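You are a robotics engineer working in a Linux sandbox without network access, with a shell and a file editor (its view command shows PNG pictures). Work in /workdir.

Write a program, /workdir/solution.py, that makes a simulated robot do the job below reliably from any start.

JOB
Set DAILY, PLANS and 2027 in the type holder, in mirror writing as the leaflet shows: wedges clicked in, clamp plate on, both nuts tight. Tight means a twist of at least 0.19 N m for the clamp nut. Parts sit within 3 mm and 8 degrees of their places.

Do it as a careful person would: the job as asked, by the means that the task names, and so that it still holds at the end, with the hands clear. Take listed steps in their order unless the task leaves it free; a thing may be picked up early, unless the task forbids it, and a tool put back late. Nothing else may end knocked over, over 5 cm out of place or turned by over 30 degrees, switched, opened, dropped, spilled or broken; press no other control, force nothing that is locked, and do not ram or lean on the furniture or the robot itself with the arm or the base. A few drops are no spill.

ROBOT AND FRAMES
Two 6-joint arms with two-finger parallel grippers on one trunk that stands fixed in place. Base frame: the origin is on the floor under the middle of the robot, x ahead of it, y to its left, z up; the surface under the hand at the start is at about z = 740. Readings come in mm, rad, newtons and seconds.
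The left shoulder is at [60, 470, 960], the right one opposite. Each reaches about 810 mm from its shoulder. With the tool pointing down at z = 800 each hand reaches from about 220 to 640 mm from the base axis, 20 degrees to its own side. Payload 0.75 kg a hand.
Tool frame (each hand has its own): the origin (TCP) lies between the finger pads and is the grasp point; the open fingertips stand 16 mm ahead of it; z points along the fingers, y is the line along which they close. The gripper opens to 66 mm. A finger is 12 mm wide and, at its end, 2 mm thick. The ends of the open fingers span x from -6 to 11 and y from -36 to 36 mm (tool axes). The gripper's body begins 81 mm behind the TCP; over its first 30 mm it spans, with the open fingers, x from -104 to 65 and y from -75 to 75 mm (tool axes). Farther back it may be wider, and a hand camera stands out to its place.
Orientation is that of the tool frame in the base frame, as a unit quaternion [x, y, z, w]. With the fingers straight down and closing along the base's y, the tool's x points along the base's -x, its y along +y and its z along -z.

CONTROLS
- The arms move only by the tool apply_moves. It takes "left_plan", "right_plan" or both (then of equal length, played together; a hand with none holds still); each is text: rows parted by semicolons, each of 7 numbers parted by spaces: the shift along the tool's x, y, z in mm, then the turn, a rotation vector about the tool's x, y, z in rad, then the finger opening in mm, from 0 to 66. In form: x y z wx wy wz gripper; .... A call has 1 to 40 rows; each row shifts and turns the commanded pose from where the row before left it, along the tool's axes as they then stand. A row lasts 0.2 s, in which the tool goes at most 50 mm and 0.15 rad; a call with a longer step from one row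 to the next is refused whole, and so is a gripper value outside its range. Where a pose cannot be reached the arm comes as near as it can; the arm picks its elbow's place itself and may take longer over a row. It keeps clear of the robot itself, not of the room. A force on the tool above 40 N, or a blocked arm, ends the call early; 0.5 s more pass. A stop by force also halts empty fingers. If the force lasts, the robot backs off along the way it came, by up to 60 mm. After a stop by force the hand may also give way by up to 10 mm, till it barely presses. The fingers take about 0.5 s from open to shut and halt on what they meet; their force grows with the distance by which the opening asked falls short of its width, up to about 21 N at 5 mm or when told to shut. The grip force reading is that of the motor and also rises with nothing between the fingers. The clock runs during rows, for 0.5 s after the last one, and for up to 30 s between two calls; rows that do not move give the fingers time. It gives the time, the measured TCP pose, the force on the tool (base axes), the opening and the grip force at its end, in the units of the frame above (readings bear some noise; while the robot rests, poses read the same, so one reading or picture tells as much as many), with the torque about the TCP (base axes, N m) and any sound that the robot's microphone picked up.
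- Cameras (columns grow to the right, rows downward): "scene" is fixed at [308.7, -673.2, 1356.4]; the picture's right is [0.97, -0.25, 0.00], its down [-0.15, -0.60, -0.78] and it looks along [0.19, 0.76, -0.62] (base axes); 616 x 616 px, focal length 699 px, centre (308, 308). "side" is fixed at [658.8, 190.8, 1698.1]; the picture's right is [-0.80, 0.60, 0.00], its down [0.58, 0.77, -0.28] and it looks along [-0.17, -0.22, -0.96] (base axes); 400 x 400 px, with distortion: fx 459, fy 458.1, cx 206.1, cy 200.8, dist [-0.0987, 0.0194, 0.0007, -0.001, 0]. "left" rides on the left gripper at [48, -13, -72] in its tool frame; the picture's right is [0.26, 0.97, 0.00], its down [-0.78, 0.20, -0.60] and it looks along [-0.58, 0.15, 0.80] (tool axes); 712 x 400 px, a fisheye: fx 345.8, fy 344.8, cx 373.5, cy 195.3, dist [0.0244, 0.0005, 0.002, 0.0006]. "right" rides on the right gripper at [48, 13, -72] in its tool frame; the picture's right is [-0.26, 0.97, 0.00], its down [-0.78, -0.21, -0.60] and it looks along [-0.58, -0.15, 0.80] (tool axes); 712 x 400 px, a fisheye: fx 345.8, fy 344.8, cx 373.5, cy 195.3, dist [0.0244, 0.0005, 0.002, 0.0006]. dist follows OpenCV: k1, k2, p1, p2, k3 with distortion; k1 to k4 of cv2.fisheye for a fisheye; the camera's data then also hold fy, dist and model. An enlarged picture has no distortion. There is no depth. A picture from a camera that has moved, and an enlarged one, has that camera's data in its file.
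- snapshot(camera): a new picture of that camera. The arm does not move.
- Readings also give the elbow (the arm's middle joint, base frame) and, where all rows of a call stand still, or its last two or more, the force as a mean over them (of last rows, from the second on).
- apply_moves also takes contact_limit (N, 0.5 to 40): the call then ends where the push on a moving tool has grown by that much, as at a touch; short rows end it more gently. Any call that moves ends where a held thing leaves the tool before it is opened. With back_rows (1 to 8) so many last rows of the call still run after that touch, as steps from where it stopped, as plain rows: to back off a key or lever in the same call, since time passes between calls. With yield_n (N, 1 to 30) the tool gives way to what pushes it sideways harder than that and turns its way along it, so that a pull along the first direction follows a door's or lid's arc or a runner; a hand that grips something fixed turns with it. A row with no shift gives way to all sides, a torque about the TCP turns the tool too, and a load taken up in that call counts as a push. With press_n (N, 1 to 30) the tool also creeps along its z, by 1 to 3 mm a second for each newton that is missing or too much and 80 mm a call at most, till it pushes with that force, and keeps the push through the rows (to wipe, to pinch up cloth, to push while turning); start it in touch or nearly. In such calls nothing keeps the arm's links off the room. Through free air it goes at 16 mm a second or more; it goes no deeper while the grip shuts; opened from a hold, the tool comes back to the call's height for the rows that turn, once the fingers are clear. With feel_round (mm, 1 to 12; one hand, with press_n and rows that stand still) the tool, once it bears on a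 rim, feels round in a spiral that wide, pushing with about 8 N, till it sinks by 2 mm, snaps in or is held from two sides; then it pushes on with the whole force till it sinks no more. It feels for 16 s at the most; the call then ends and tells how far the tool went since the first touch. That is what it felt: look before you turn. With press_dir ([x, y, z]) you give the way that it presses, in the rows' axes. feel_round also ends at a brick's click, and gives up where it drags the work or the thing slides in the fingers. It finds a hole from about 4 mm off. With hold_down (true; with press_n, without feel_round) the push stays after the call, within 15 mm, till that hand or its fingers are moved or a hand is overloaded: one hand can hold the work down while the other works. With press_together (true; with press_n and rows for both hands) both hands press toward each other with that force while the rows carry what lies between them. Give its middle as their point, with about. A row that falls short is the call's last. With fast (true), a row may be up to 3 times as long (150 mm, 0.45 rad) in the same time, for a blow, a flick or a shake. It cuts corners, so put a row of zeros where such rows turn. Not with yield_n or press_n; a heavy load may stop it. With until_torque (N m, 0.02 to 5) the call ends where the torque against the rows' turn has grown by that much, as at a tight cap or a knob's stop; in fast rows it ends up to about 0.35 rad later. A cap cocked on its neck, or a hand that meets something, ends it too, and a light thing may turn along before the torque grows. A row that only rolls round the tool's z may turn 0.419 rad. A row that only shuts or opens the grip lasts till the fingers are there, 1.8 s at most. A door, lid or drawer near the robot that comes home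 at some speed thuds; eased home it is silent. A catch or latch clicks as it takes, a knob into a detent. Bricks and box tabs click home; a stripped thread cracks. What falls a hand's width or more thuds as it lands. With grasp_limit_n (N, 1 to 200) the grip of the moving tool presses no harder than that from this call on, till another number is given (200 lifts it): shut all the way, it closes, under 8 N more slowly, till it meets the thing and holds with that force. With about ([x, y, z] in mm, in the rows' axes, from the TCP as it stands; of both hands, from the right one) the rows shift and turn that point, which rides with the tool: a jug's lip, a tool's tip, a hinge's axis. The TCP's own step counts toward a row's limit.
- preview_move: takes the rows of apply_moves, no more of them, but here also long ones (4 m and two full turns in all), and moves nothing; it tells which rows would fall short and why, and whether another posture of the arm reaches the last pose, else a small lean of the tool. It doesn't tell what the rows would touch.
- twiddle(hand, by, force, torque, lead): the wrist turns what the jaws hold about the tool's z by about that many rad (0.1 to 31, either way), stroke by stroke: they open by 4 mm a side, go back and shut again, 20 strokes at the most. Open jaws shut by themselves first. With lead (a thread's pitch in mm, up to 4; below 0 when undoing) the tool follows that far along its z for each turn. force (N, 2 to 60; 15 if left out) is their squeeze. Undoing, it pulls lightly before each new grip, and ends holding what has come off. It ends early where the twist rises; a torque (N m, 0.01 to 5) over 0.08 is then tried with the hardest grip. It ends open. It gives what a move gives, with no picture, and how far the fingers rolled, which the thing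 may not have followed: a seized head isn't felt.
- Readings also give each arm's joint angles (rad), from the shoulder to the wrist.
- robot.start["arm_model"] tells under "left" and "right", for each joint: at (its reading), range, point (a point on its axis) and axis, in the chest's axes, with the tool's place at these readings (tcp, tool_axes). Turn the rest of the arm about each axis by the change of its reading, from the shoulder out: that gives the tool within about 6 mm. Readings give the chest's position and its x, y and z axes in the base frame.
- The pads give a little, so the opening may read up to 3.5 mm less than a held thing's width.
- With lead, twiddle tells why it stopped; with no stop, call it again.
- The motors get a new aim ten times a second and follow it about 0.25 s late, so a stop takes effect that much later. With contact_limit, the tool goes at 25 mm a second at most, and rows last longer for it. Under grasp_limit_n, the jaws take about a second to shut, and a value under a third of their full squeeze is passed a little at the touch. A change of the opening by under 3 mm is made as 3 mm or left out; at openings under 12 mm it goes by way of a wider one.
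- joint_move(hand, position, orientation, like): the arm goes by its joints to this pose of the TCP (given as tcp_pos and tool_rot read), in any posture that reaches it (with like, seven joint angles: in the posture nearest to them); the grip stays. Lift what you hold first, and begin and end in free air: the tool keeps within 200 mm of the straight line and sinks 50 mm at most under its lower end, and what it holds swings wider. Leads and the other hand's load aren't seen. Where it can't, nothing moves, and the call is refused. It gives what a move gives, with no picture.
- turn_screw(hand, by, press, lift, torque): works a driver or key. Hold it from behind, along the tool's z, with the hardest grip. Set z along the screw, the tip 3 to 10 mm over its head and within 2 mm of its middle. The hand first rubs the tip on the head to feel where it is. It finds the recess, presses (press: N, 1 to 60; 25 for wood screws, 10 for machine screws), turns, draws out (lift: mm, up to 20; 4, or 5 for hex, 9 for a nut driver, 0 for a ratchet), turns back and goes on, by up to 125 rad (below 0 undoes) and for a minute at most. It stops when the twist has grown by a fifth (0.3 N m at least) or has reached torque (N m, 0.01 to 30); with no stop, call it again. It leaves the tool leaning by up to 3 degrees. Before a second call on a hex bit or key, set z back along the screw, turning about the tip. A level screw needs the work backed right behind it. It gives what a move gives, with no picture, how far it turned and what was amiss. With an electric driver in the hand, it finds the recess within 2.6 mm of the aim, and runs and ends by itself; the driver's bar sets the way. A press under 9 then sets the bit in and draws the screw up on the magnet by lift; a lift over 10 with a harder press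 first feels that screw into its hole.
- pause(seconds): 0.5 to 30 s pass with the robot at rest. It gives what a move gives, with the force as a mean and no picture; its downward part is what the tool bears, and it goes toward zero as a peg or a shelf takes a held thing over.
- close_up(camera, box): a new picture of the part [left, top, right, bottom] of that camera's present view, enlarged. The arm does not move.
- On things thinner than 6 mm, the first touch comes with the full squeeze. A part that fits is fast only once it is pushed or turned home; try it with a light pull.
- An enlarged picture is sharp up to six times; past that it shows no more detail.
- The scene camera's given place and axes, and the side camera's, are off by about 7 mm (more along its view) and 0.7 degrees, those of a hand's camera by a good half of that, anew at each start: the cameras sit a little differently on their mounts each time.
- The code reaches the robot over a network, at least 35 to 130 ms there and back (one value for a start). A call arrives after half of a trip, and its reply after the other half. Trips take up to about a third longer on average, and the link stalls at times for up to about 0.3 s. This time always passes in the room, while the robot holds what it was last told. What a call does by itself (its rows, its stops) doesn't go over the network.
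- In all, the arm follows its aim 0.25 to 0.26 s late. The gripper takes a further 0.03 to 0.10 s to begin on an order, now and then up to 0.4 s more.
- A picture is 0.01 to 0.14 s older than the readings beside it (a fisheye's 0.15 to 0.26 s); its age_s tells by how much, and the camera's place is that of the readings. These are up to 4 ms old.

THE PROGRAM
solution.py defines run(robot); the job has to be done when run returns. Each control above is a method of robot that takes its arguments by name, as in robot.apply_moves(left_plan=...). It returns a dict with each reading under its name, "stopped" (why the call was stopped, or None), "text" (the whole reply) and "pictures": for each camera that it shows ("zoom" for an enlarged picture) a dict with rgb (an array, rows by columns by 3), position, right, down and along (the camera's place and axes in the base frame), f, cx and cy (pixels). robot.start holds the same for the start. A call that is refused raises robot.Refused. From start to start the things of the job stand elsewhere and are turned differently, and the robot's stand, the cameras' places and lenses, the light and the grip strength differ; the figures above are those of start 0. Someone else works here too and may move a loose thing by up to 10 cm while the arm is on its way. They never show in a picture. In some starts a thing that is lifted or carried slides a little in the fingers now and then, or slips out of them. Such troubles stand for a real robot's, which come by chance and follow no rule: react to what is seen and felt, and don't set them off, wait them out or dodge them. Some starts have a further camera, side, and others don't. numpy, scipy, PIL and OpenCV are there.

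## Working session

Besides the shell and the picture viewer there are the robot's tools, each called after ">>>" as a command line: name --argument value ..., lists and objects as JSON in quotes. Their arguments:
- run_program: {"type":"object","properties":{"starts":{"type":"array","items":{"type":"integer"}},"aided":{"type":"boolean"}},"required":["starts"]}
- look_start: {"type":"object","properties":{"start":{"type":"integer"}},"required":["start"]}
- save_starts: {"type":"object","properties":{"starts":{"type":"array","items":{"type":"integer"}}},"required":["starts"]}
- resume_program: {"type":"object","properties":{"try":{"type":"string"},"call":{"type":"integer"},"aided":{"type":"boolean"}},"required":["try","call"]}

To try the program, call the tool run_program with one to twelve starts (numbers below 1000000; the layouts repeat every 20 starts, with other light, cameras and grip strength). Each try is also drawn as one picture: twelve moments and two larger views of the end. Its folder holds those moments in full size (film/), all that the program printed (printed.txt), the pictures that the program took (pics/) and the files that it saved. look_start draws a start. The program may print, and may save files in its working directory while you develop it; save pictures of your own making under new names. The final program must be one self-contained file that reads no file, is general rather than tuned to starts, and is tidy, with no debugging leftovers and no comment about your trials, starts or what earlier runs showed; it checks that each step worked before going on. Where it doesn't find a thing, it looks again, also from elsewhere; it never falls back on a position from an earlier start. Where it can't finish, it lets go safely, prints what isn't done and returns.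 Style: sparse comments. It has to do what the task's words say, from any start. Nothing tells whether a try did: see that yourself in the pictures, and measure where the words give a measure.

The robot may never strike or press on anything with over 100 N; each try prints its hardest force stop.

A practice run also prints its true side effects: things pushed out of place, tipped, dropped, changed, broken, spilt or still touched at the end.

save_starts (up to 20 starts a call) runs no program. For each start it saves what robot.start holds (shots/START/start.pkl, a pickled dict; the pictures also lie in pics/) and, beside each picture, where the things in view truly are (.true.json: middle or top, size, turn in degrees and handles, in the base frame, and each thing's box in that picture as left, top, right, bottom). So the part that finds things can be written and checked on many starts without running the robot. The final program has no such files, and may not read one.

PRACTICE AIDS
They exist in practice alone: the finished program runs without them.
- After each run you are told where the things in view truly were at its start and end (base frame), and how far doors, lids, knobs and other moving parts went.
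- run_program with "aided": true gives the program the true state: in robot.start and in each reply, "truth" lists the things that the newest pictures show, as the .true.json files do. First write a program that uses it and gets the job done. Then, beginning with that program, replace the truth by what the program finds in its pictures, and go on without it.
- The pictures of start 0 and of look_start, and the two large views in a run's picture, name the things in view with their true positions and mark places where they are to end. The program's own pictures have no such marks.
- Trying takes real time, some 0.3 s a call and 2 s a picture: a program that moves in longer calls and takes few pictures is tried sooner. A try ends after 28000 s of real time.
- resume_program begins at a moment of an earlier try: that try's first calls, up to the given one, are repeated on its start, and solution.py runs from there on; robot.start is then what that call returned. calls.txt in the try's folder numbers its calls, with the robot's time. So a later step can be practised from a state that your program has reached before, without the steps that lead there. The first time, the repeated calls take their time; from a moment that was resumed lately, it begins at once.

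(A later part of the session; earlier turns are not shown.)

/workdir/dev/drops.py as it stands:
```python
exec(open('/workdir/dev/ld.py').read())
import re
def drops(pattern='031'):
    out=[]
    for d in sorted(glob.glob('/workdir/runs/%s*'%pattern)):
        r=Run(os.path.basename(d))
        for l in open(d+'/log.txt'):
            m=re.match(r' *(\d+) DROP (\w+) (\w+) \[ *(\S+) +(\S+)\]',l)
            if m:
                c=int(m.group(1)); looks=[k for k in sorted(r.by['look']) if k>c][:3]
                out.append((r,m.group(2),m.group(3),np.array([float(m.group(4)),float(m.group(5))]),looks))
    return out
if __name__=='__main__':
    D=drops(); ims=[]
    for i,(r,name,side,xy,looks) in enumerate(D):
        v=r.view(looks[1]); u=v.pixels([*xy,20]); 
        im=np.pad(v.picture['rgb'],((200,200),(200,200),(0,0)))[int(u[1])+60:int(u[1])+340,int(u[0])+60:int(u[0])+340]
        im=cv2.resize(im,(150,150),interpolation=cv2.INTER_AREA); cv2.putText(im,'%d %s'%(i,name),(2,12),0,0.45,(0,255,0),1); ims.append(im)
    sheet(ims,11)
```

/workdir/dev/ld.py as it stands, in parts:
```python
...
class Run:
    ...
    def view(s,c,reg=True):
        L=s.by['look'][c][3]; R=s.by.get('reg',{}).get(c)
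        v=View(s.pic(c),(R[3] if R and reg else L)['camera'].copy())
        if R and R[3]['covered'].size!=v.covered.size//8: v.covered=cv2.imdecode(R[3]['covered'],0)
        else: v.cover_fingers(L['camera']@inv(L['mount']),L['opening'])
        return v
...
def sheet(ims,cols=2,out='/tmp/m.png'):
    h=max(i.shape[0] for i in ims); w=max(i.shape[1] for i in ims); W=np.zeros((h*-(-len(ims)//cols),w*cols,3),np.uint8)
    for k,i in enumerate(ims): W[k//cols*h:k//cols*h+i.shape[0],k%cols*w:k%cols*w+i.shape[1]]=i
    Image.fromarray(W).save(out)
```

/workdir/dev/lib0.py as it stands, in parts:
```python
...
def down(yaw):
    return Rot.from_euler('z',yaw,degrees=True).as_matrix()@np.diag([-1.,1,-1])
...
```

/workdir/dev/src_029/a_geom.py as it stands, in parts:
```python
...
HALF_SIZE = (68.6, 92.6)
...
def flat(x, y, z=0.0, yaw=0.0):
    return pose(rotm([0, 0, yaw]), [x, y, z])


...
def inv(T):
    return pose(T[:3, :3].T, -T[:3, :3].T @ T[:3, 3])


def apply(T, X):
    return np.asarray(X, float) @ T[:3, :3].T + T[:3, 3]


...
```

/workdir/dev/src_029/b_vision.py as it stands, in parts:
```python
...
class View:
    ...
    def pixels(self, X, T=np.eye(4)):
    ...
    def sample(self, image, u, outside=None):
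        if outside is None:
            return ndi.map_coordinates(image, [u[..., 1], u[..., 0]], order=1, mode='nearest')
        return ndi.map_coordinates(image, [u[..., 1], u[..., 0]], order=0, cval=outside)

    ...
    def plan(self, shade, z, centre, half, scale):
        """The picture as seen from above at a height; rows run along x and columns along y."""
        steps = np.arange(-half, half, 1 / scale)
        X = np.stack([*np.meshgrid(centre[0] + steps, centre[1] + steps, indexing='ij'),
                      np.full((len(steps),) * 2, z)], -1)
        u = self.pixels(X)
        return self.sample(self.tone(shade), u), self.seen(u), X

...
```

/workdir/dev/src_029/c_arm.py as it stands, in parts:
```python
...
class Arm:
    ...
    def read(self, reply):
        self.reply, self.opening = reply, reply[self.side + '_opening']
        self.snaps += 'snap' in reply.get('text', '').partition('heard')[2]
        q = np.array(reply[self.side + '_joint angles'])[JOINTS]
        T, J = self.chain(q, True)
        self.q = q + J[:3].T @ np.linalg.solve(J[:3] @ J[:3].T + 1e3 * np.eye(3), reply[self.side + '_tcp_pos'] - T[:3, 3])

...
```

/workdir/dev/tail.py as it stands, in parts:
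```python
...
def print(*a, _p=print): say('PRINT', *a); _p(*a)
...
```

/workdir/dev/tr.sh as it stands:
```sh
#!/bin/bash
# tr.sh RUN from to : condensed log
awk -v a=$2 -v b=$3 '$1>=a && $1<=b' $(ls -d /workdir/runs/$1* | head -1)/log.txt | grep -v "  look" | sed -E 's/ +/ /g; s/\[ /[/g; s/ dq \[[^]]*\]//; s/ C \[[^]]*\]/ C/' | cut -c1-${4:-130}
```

View /tmp/m.png

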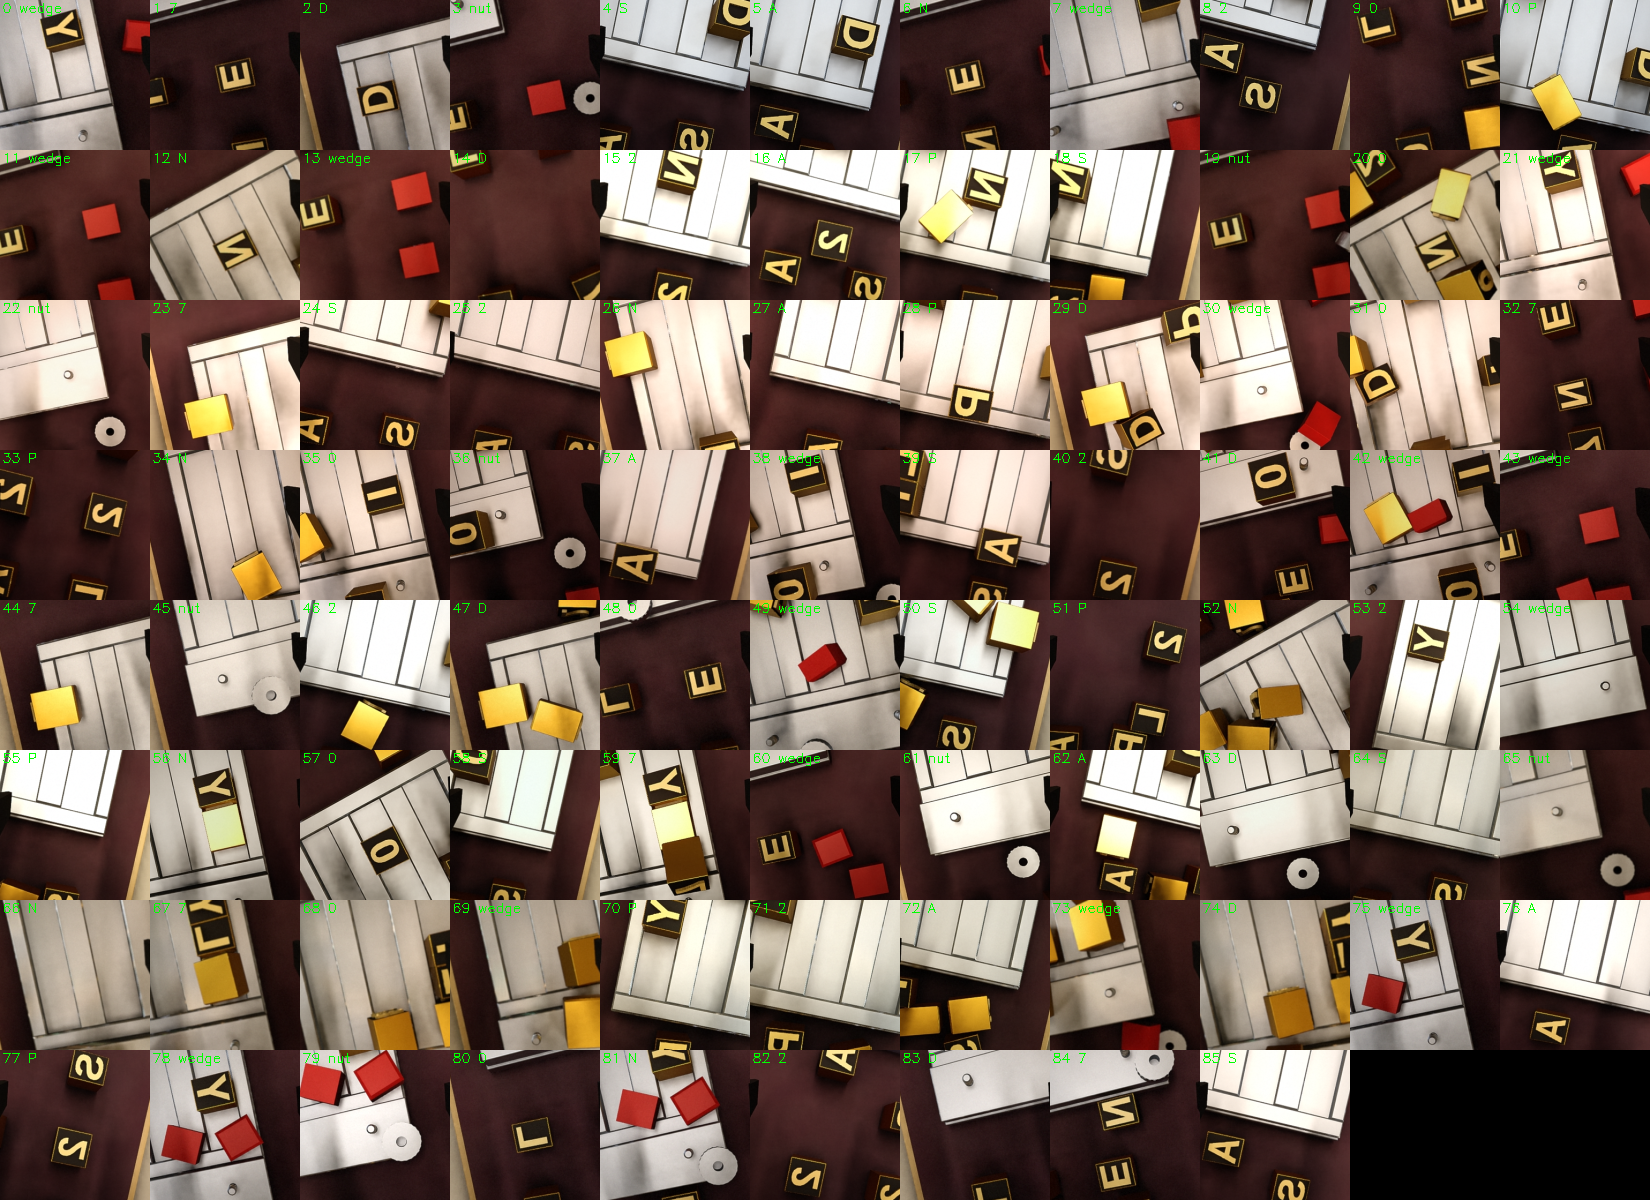

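```bash
cd /workdir; cat >> dev/drops.py <<'EOF'
def truth(r,c):
    t=r.by['call'][c][4]['truth']; return t
def holder_of(r):
    for e in r.log:
        if e[0]=='call':
            for t in e[4].get('truth') or []:
                if t['name']=='type holder': return flat(*t['centre'][:2],749,np.radians(t['yaw']+90))
LONG={'7':'figure seven','2':'figure two','0':'figure zero'}
def true_drop(r,name,xy,looks):
    H=holder_of(r); nm=LONG.get(name,'letter '+name.lower())+' block'
    c=[t for k in looks for t in truth(r,k) if t['name']==nm]
    c=[(np.linalg.norm(apply(inv(H),t['centre'])[:2]-xy),i,t) for i,t in enumerate(c)]
    if not c: return None
    t=min(c)[2]; return dict(t,centre=apply(inv(H),t['centre']),z=np.array(t['foot_top_z'])-749)
EOF
cat > /tmp/q.py <<'EOF'
__name__='x'
exec(open('/workdir/dev/drops.py').read())
for i,(r,name,side,xy,looks) in enumerate(drops()):
    if len(name)>1: continue
    t=true_drop(r,name,xy,looks)
    if t and (t['tilt']>3 or t['z'][0]>1): print(i,name,side[0],t['centre'],'tilt',t['tilt'],'yaw',t['yaw'],t['z'],'ON' if (np.abs(t['centre'][:2])<HALF_SIZE).all() else '')
EOF
python3 /tmp/q.py
```

```text
1 7 r [  15.0 -240.0   12.0] tilt 90 yaw -155.0 [ 0.0 25.0] 
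2 D r [-45.0  49.0  27.0] tilt 0 yaw -90.0 [12.0 43.0] ON
8 2 l [-47.0 211.0  12.0] tilt 90 yaw -37.0 [ 0.0 25.0] 
10 P l [10.0 84.0 31.0] tilt 90 yaw -139.0 [19.0 44.0] ON
12 N r [ 0.0 41.0 27.0] tilt 0 yaw -90.0 [12.0 43.0] ON
14 D r [ -16.0 -279.0   12.0] tilt 90 yaw -108.0 [ 0.0 25.0] 
17 P l [21.0 64.0 31.0] tilt 90 yaw 146.0 [19.0 44.0] ON
18 S l [-40.0 115.0  10.0] tilt 90 yaw 119.0 [ 0.0 20.0] 
20 0 r [ 8.0 13.0 30.0] tilt 62 yaw -91.0 [11.0 48.0] ON
23 7 r [-60.7  37.9  31.0] tilt 90 yaw -90.0 [19.0 44.0] ON
25 2 l [-26.1 179.6  12.0] tilt 90 yaw -137.0 [ 0.0 25.0] 
26 N r [-13.3 -41.2  34.0] tilt 0 yaw -89.0 [19.0 50.0] ON
28 P l [ 1.6 79.0 34.0] tilt 4 yaw -90.0 [18.0 51.0] ON
29 D r [-43.3  16.2  30.0] tilt 20 yaw -77.0 [12.0 49.0] ON
31 0 r [-10.3 -41.2  65.0] tilt 0 yaw -87.0 [50.0 81.0] ON
33 P l [-17.0 318.0  10.0] tilt 90 yaw -136.0 [ 0.0 20.0] 
34 N r [-18.0 -22.0  29.0] tilt 90 yaw 20.0 [19.0 39.0] ON
35 0 r [ 22.0 -79.0  43.0] tilt 0 yaw -90.0 [28.0 59.0] ON
37 A l [-24.0  88.0  34.0] tilt 0 yaw -90.0 [19.0 50.0] ON
44 7 r [-61.0  46.0  31.0] tilt 90 yaw -90.0 [19.0 44.0] ON
46 2 l [  3.0 114.0  12.0] tilt 90 yaw 17.0 [ 0.0 25.0] 
47 D r [-29.0  29.0  31.0] tilt 90 yaw -119.0 [19.0 44.0] ON
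52 N r [-7.0 43.0 30.0] tilt 70 yaw -109.0 [12.0 48.0] ON
53 2 l [ 38.0 116.0  12.0] tilt 90 yaw -128.0 [ 0.0 25.0] 
55 P l [-13.0 155.0  12.0] tilt 90 yaw -100.0 [ 0.0 25.0] 
56 N r [ 45.0 -16.0  22.0] tilt 90 yaw 159.0 [12.0 32.0] ON
57 0 r [ 0.0 43.0 27.0] tilt 0 yaw -90.0 [12.0 43.0] ON
59 7 r [ 48.0 -46.0  37.0] tilt 59 yaw -90.0 [18.0 56.0] ON
63 D r [  -7.0 -144.0   12.0] tilt 90 yaw -89.0 [ 0.0 25.0] 
66 N r [-12.0 -77.0  43.0] tilt 0 yaw -90.0 [28.0 59.0] ON
67 7 r [ 45.0 -24.0  28.0] tilt 90 yaw -178.0 [12.0 43.0] ON
68 0 r [-11.0 -64.0  40.0] tilt 90 yaw -97.0 [28.0 53.0] ON
71 2 l [-32.0 122.0  12.0] tilt 90 yaw -178.0 [ 0.0 25.0] 
72 A l [  0.0 132.0  12.0] tilt 90 yaw -75.0 [ 0.0 25.0] 
74 D r [-12.0 -66.0  68.0] tilt 0 yaw -84.0 [53.0 84.0] ON
77 P l [-40.0 268.0  46.0] tilt 10 yaw -90.0 [29.0 64.0] 
```

```bash
cd /workdir
cat > /tmp/q.py <<'EOF'
__name__='x'
exec(open('/workdir/dev/drops.py').read())
ims=[]
for i,(r,name,side,xy,looks) in enumerate(drops()):
    if len(name)>1: continue
    t=true_drop(r,name,xy,looks)
    if t and t['tilt']>45:
        for c in looks[1:]:
            v=r.view(c); u=v.pixels(t['centre'])
            if u.min()<40 or u.max()>670: continue
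            im=np.pad(v.picture['rgb'],((100,100),(100,100),(0,0)))[int(u[1])+20:int(u[1])+180,int(u[0])+20:int(u[0])+180]
            R,G_,B=np.moveaxis(im.astype(np.float32),-1,0)
            b=np.clip(255*(np.minimum(R,1.4*G_)-B)/(R+30),0,255).astype(np.uint8)
            im=np.hstack([im,np.repeat(b[...,None],3,2)]); im=cv2.resize(im,None,fx=.8,fy=.8,interpolation=cv2.INTER_AREA); cv2.putText(im,'%d'%i,(2,12),0,0.45,(0,255,0),1); ims.append(im)
sheet(ims,6)
EOF
python3 /tmp/q.py
```

```text
(no output)
```

View /tmp/m.png

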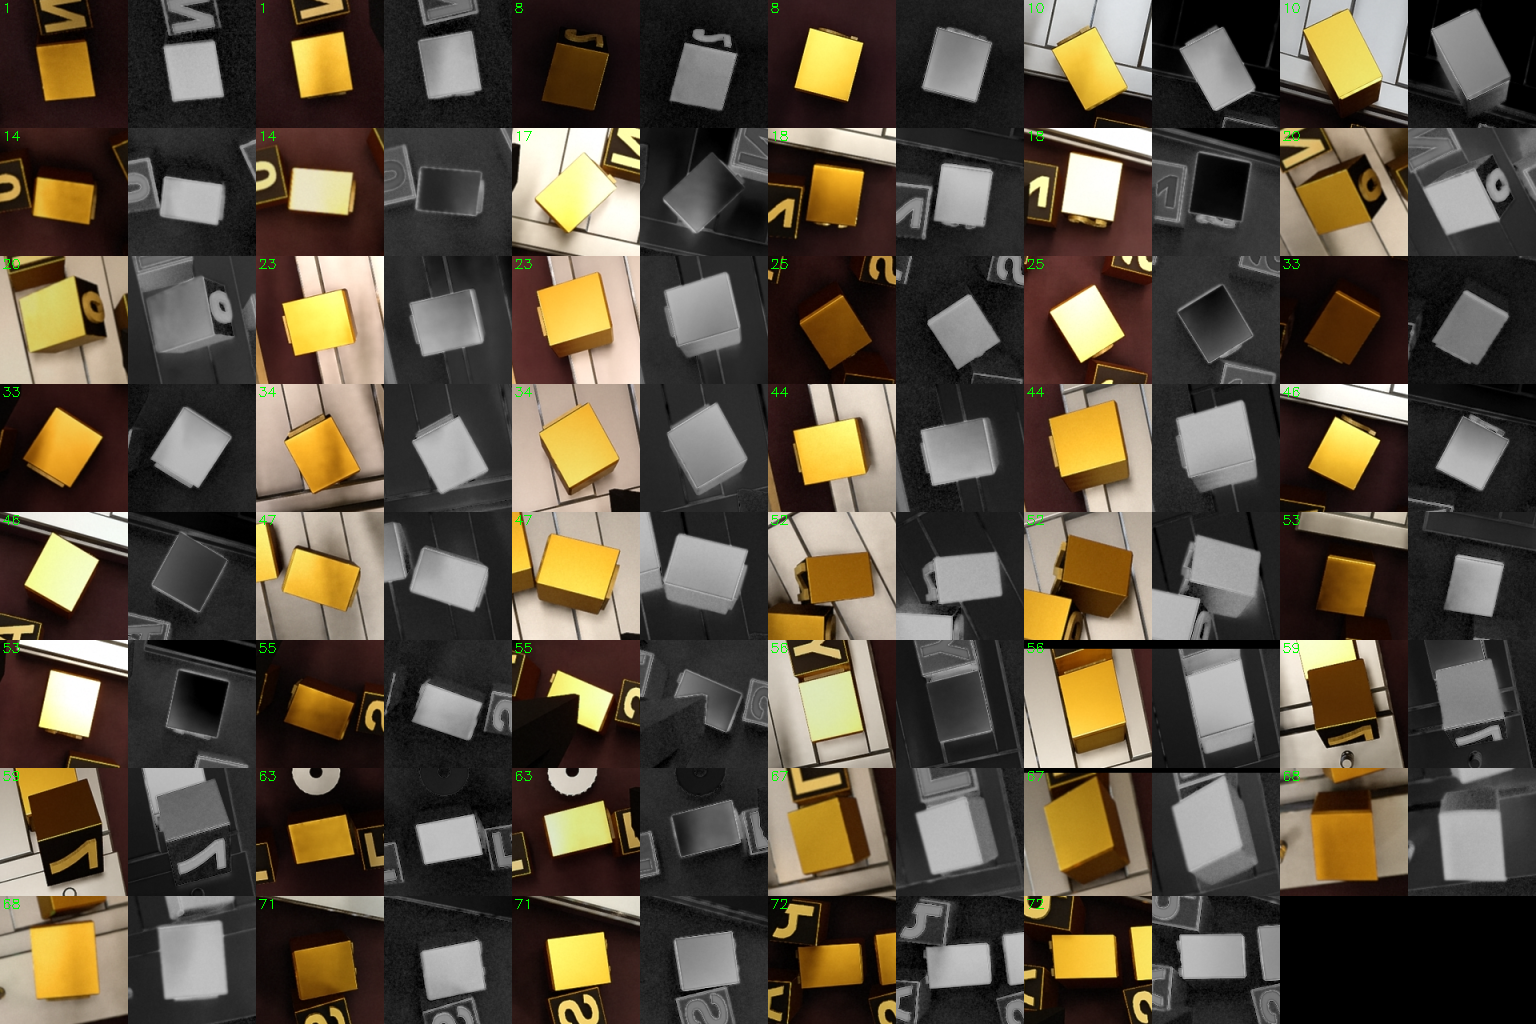

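```bash
cd /workdir; cat > /tmp/q.py <<'EOF'
__name__='x'
exec(open('/workdir/dev/drops.py').read())
ims=[]
for i,(r,name,side,xy,looks) in enumerate(drops()):
    if name!='wedge': continue
    c=looks[2]; v=r.view(c)
    im,seen,X=v.plan('light',25,xy+[25,-45],85,1.5); u=v.pixels(X)
    im=np.stack([v.sample(v.picture['rgb'][...,k],u) for k in range(3)],-1).astype(np.uint8)[::-1,::-1].copy(); cv2.putText(im,'%d'%i,(2,12),0,0.45,(0,255,0),1); ims.append(im)
sheet(ims,6)
EOF
python3 /tmp/q.py
```

```text
(no output)
```

View /tmp/m.png

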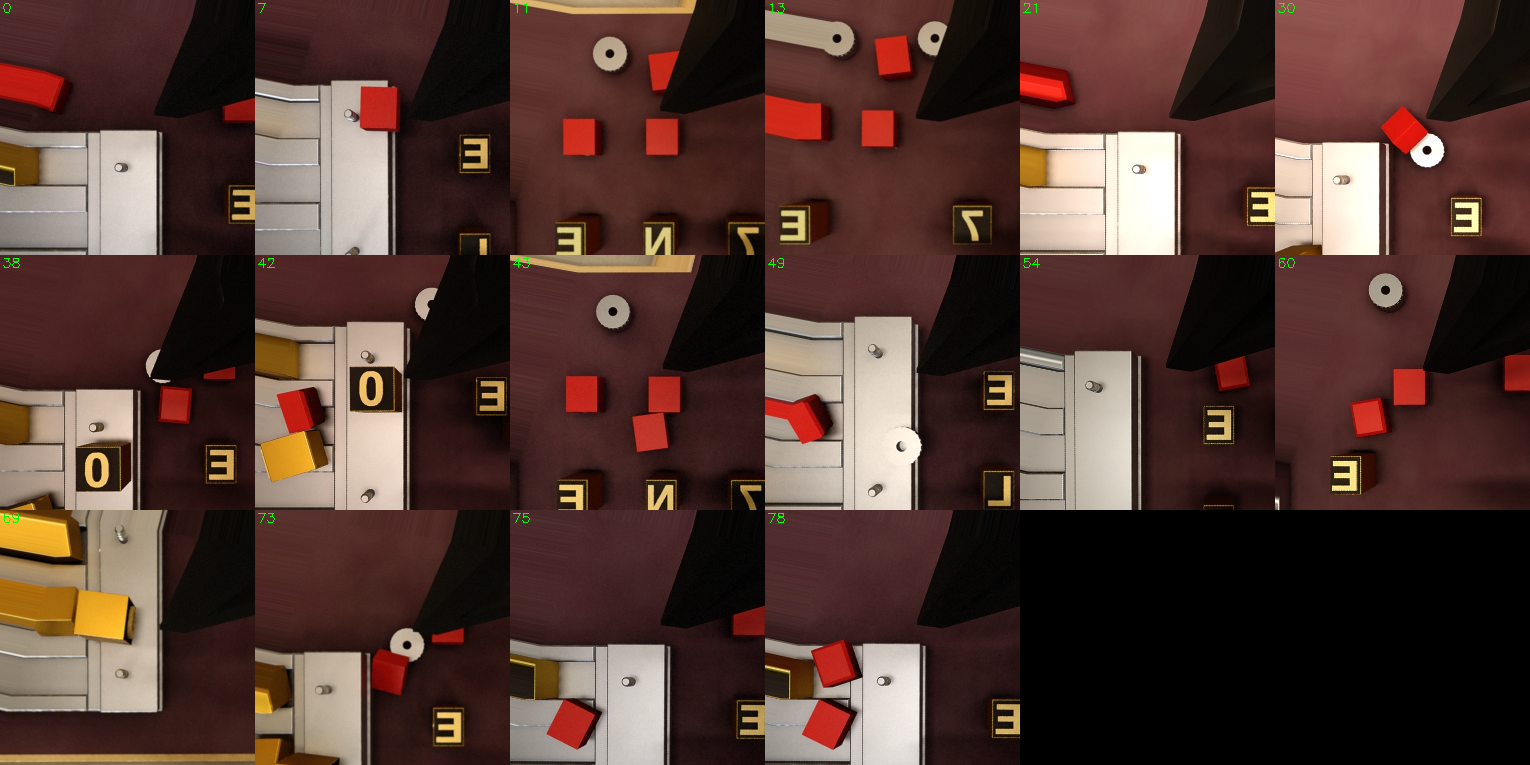

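```bash
cd /workdir; for s in 1000:"holder is not" 1007:"did not go"; do d=runs/030_start${s%%:*}; n=$(grep -m1 "${s#*:}" $d/log.txt | awk '{print $1}'); echo $d $n; done; n=$(grep -m1 "holder is not" runs/030_start1000/log.txt | awk '{print $1}'); bash dev/tr.sh 030_start1000 $((n-10)) $((n+8)) 120; n=$(grep -m1 "did not go" runs/030_start1007/log.txt | awk '{print $1}');  bash dev/tr.sh 030_start1007 $((n-42)) $((n+3)) 120
```

```text
runs/030_start1000 794
runs/030_start1007 141
 784 roll -2.38 q -2.74 lead -23 tip [46.3 -68.0 42.8] M -0.07 33.70
 785 mv r 3 tip [44.6 -69.4 42.4] err [1.3 1.4 4.6]
 786 mv r 3 tip [42.0 -71.7 33.8] err [-1.5 -1.3 -3.4]
 787 mv r 3 tip [45.2 -69.4 38.2] err [1.5 0.8 1.0]
 788 grip r 0 21.10 33.40 [45.7 -70.8 38.0]
 789 >> apply_moves stopped in row 3 (right hand): the torque grew by the amount asked; the commanded pose is now the me
 789 roll 2.40 q -2.41 lead -5 tip [45.9 -71.3 38.3] M -0.22 21.30
 791 mv r 6 tip [44.2 -73.0 58.9] err [-0.8 -1.0 -3.4]
 792 lift tip [44.4 -72.6 58.7]
 792 == twist_nut nut -2.41
 793 roll 2.30 q -0.13 lead 7 tip [44.0 -73.6 57.2] M 0.04 34.30
 794 reg r False 32 0.14 d [0.0 0.0 0.0] [0.0 0.0 0.0]
 794 PRINT Trouble: the holder is not where it was
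 795 == recover
 796 mv r 4 tip [42.8 -73.5 79.8] err [-0.1 -0.1 3.7]
 798 == take_stock
 798 == take_bearings left
 799 mv r 17 tip [-71.3 -289.7 139.9] err [-1.3 0.3 -0.1]
 801 mv l 15 tip [-0.7 16.7 110.0] err [-0.7 1.7 -0.0]
 802 reg l True 574 0.80 d [1.8 0.6 0.5] [0.0 0.0 0.6]
 802 == survey left ((-12, 190), (-12, 285), (115, 215))
 99 mv l 3 tip [43.4 1.3 31.3] err [-0.9 0.2 0.7]
 100 grip l 0 24.60 30.10 [44.3 1.1 31.3]
 100 == slide left 0
 101 mv l 8 tip [43.6 13.7 31.8] err [-1.4 -1.2 1.5] C part [43.9 16.3 12.5]
 102 mv l 4 tip [43.6 26.1 31.5] err [-1.6 -1.8 1.2] C part [43.7 28.6 12.2]
 103 mv l 3 tip [43.7 29.0 31.5] err [-0.8 0.1 2.0] C part [44.0 32.0 12.3]
 104 reg l True 331 0.61 d [0.7 -0.4 -0.1] [-0.1 0.4 -0.1]
 104 fit I [44.0 31.5 12.4] [1.5 -0.4 0.1] moved [0.2 0.1 0.2] 0.96
 104 == release left 34
 105 grip l 34 34.70 0.70 [50.0 37.0 30.4]
 106 mv l 6 tip [48.7 37.2 64.5] err [-1.3 0.2 -0.9]
 106 == pick left A
 107 mv l 15 tip [18.4 149.0 51.5] err [-0.9 -0.3 1.5]
 108 fit A [18.7 148.7 1.1] [0.0 0.0 0.3] moved [0.1 -0.1 1.1] 0.99
 109 mv l 3 tip [19.6 145.5 40.7] err [0.9 -0.4 1.6]
 110 mv l 3 tip [18.0 146.6 19.7] err [-0.6 0.7 -2.4]
 111 grip l 0 24.40 29.80 [18.2 146.6 19.2]
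 111 == lower_into_channel left 45.00 2.51
 112 mv l 14 tip [43.4 2.4 72.1] err [-2.1 2.0 -3.8]
 113 reg l True 433 0.85 d [-0.1 -0.2 -0.3] [0.2 0.0 -0.1]
 113 fit A [44.8 4.0 53.7] [0.6 -6.2 -0.2] moved [0.3 0.1 0.3] 0.98
 114 mv l 3 tip [45.6 1.7 69.8] err [-0.6 0.1 0.6]
 115 mv l 3 tip [47.8 -3.8 61.8] err [1.8 -4.5 15.1]
 116 mv l 3 tip [48.5 -5.2 61.6] err [2.3 -5.7 15.1]
 116 settled 5.88
 117 reg l True 413 0.84 d [-0.4 0.2 -0.0] [0.1 0.1 -0.0]
 117 fit A [50.1 -3.7 43.6] [-0.9 -7.5 0.0] moved [-0.0 0.0 0.2] 0.98
 118 mv l 3 tip [48.5 -9.8 61.1] err [2.3 -10.1 18.3]
 119 mv l 4 tip [48.3 -11.2 60.6] err [2.2 -11.4 17.5]
 120 mv l 3 tip [48.1 -11.8 60.0] err [1.7 -12.4 17.2]
 121 mv l 3 tip [48.3 -12.0 59.6] err [1.5 -12.7 16.9]
 121 settled 9.90
 122 mv l 3 tip [47.7 -13.3 59.1] err [1.3 -14.4 23.5] C part [49.5 -12.0 41.0]
 123 mv l 8 tip [47.5 -5.1 61.6] err [6.3 -5.7 25.9] C part [50.1 -3.9 43.6]
 124 mv l 8 tip [48.3 -15.1 56.8] err [4.3 -15.7 26.7] C part [48.7 -13.9 38.7]
 125 mv l 3 tip [48.2 -9.2 60.1] err [-0.0 5.9 -4.8] C part [48.5 -7.7 41.9]
 126 mv l 8 tip [45.3 -1.8 48.0] err [-0.9 -3.0 1.5]
 127 mv l 3 tip [44.6 1.0 46.0] err [-1.9 0.2 -0.3]
 128 reg l True 395 0.77 d [0.6 -0.3 0.1] [-0.0 0.0 0.1]
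 128 fit A [46.9 2.1 28.3] [-0.3 -6.1 0.1] moved [0.0 -0.0 0.2] 0.98
 129 mv l 3 tip [44.5 1.8 40.3] err [-1.5 0.1 -2.7]
 130 mv l 3 tip [46.0 2.3 41.9] err [0.2 1.1 -0.9]
 131 mv l 3 tip [47.1 -2.0 39.4] err [1.8 -3.2 3.5] C part [49.1 -0.7 21.6]
 132 mv l 3 tip [42.5 -0.2 38.6] err [0.9 -1.0 3.4] C part [44.2 1.3 20.7]
 133 mv l 8 tip [44.0 -3.0 36.8] err [0.2 -3.8 6.8] C part [44.0 -1.4 18.9]
 134 mv l 3 tip [45.0 2.2 39.2] err [1.0 5.1 -5.5] C part [44.8 4.1 21.4]
 135 mv l 8 tip [44.5 1.5 44.9] err [-1.3 0.6 -1.4]
 136 reg l True 387 0.75 d [-0.1 0.2 -0.2] [-0.0 0.0 -0.0]
 136 fit A [46.3 3.4 27.0] [0.5 -6.8 0.2] moved [-0.0 0.0 0.1] 0.98
 137 mv l 3 tip [45.8 1.4 42.8] err [0.3 0.5 -1.0]
 138 mv l 3 tip [43.3 -0.5 32.9] err [-1.8 -0.9 -3.1] C part [45.4 1.6 15.3]
 139 mv l 4 tip [42.7 1.7 34.8] err [1.1 0.9 -0.1] C part [44.5 3.4 17.1]
 140 mv l 8 tip [45.0 0.3 34.3] err [1.2 -0.4 4.5] C part [45.1 2.1 16.6]
 141 mv l 3 tip [45.0 2.5 42.1] err [0.3 2.8 -0.1] C part [45.1 4.5 24.3]
 141 PRINT Trouble: A did not go into its channel
 143 == recover
```

```bash
cd /workdir && cp -r src dev/src_030 && wc -l src/*.py
```

```text
  120 src/a_geom.py
  326 src/b_vision.py
  260 src/c_arm.py
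  694 src/d_job.py
 1400 total
```

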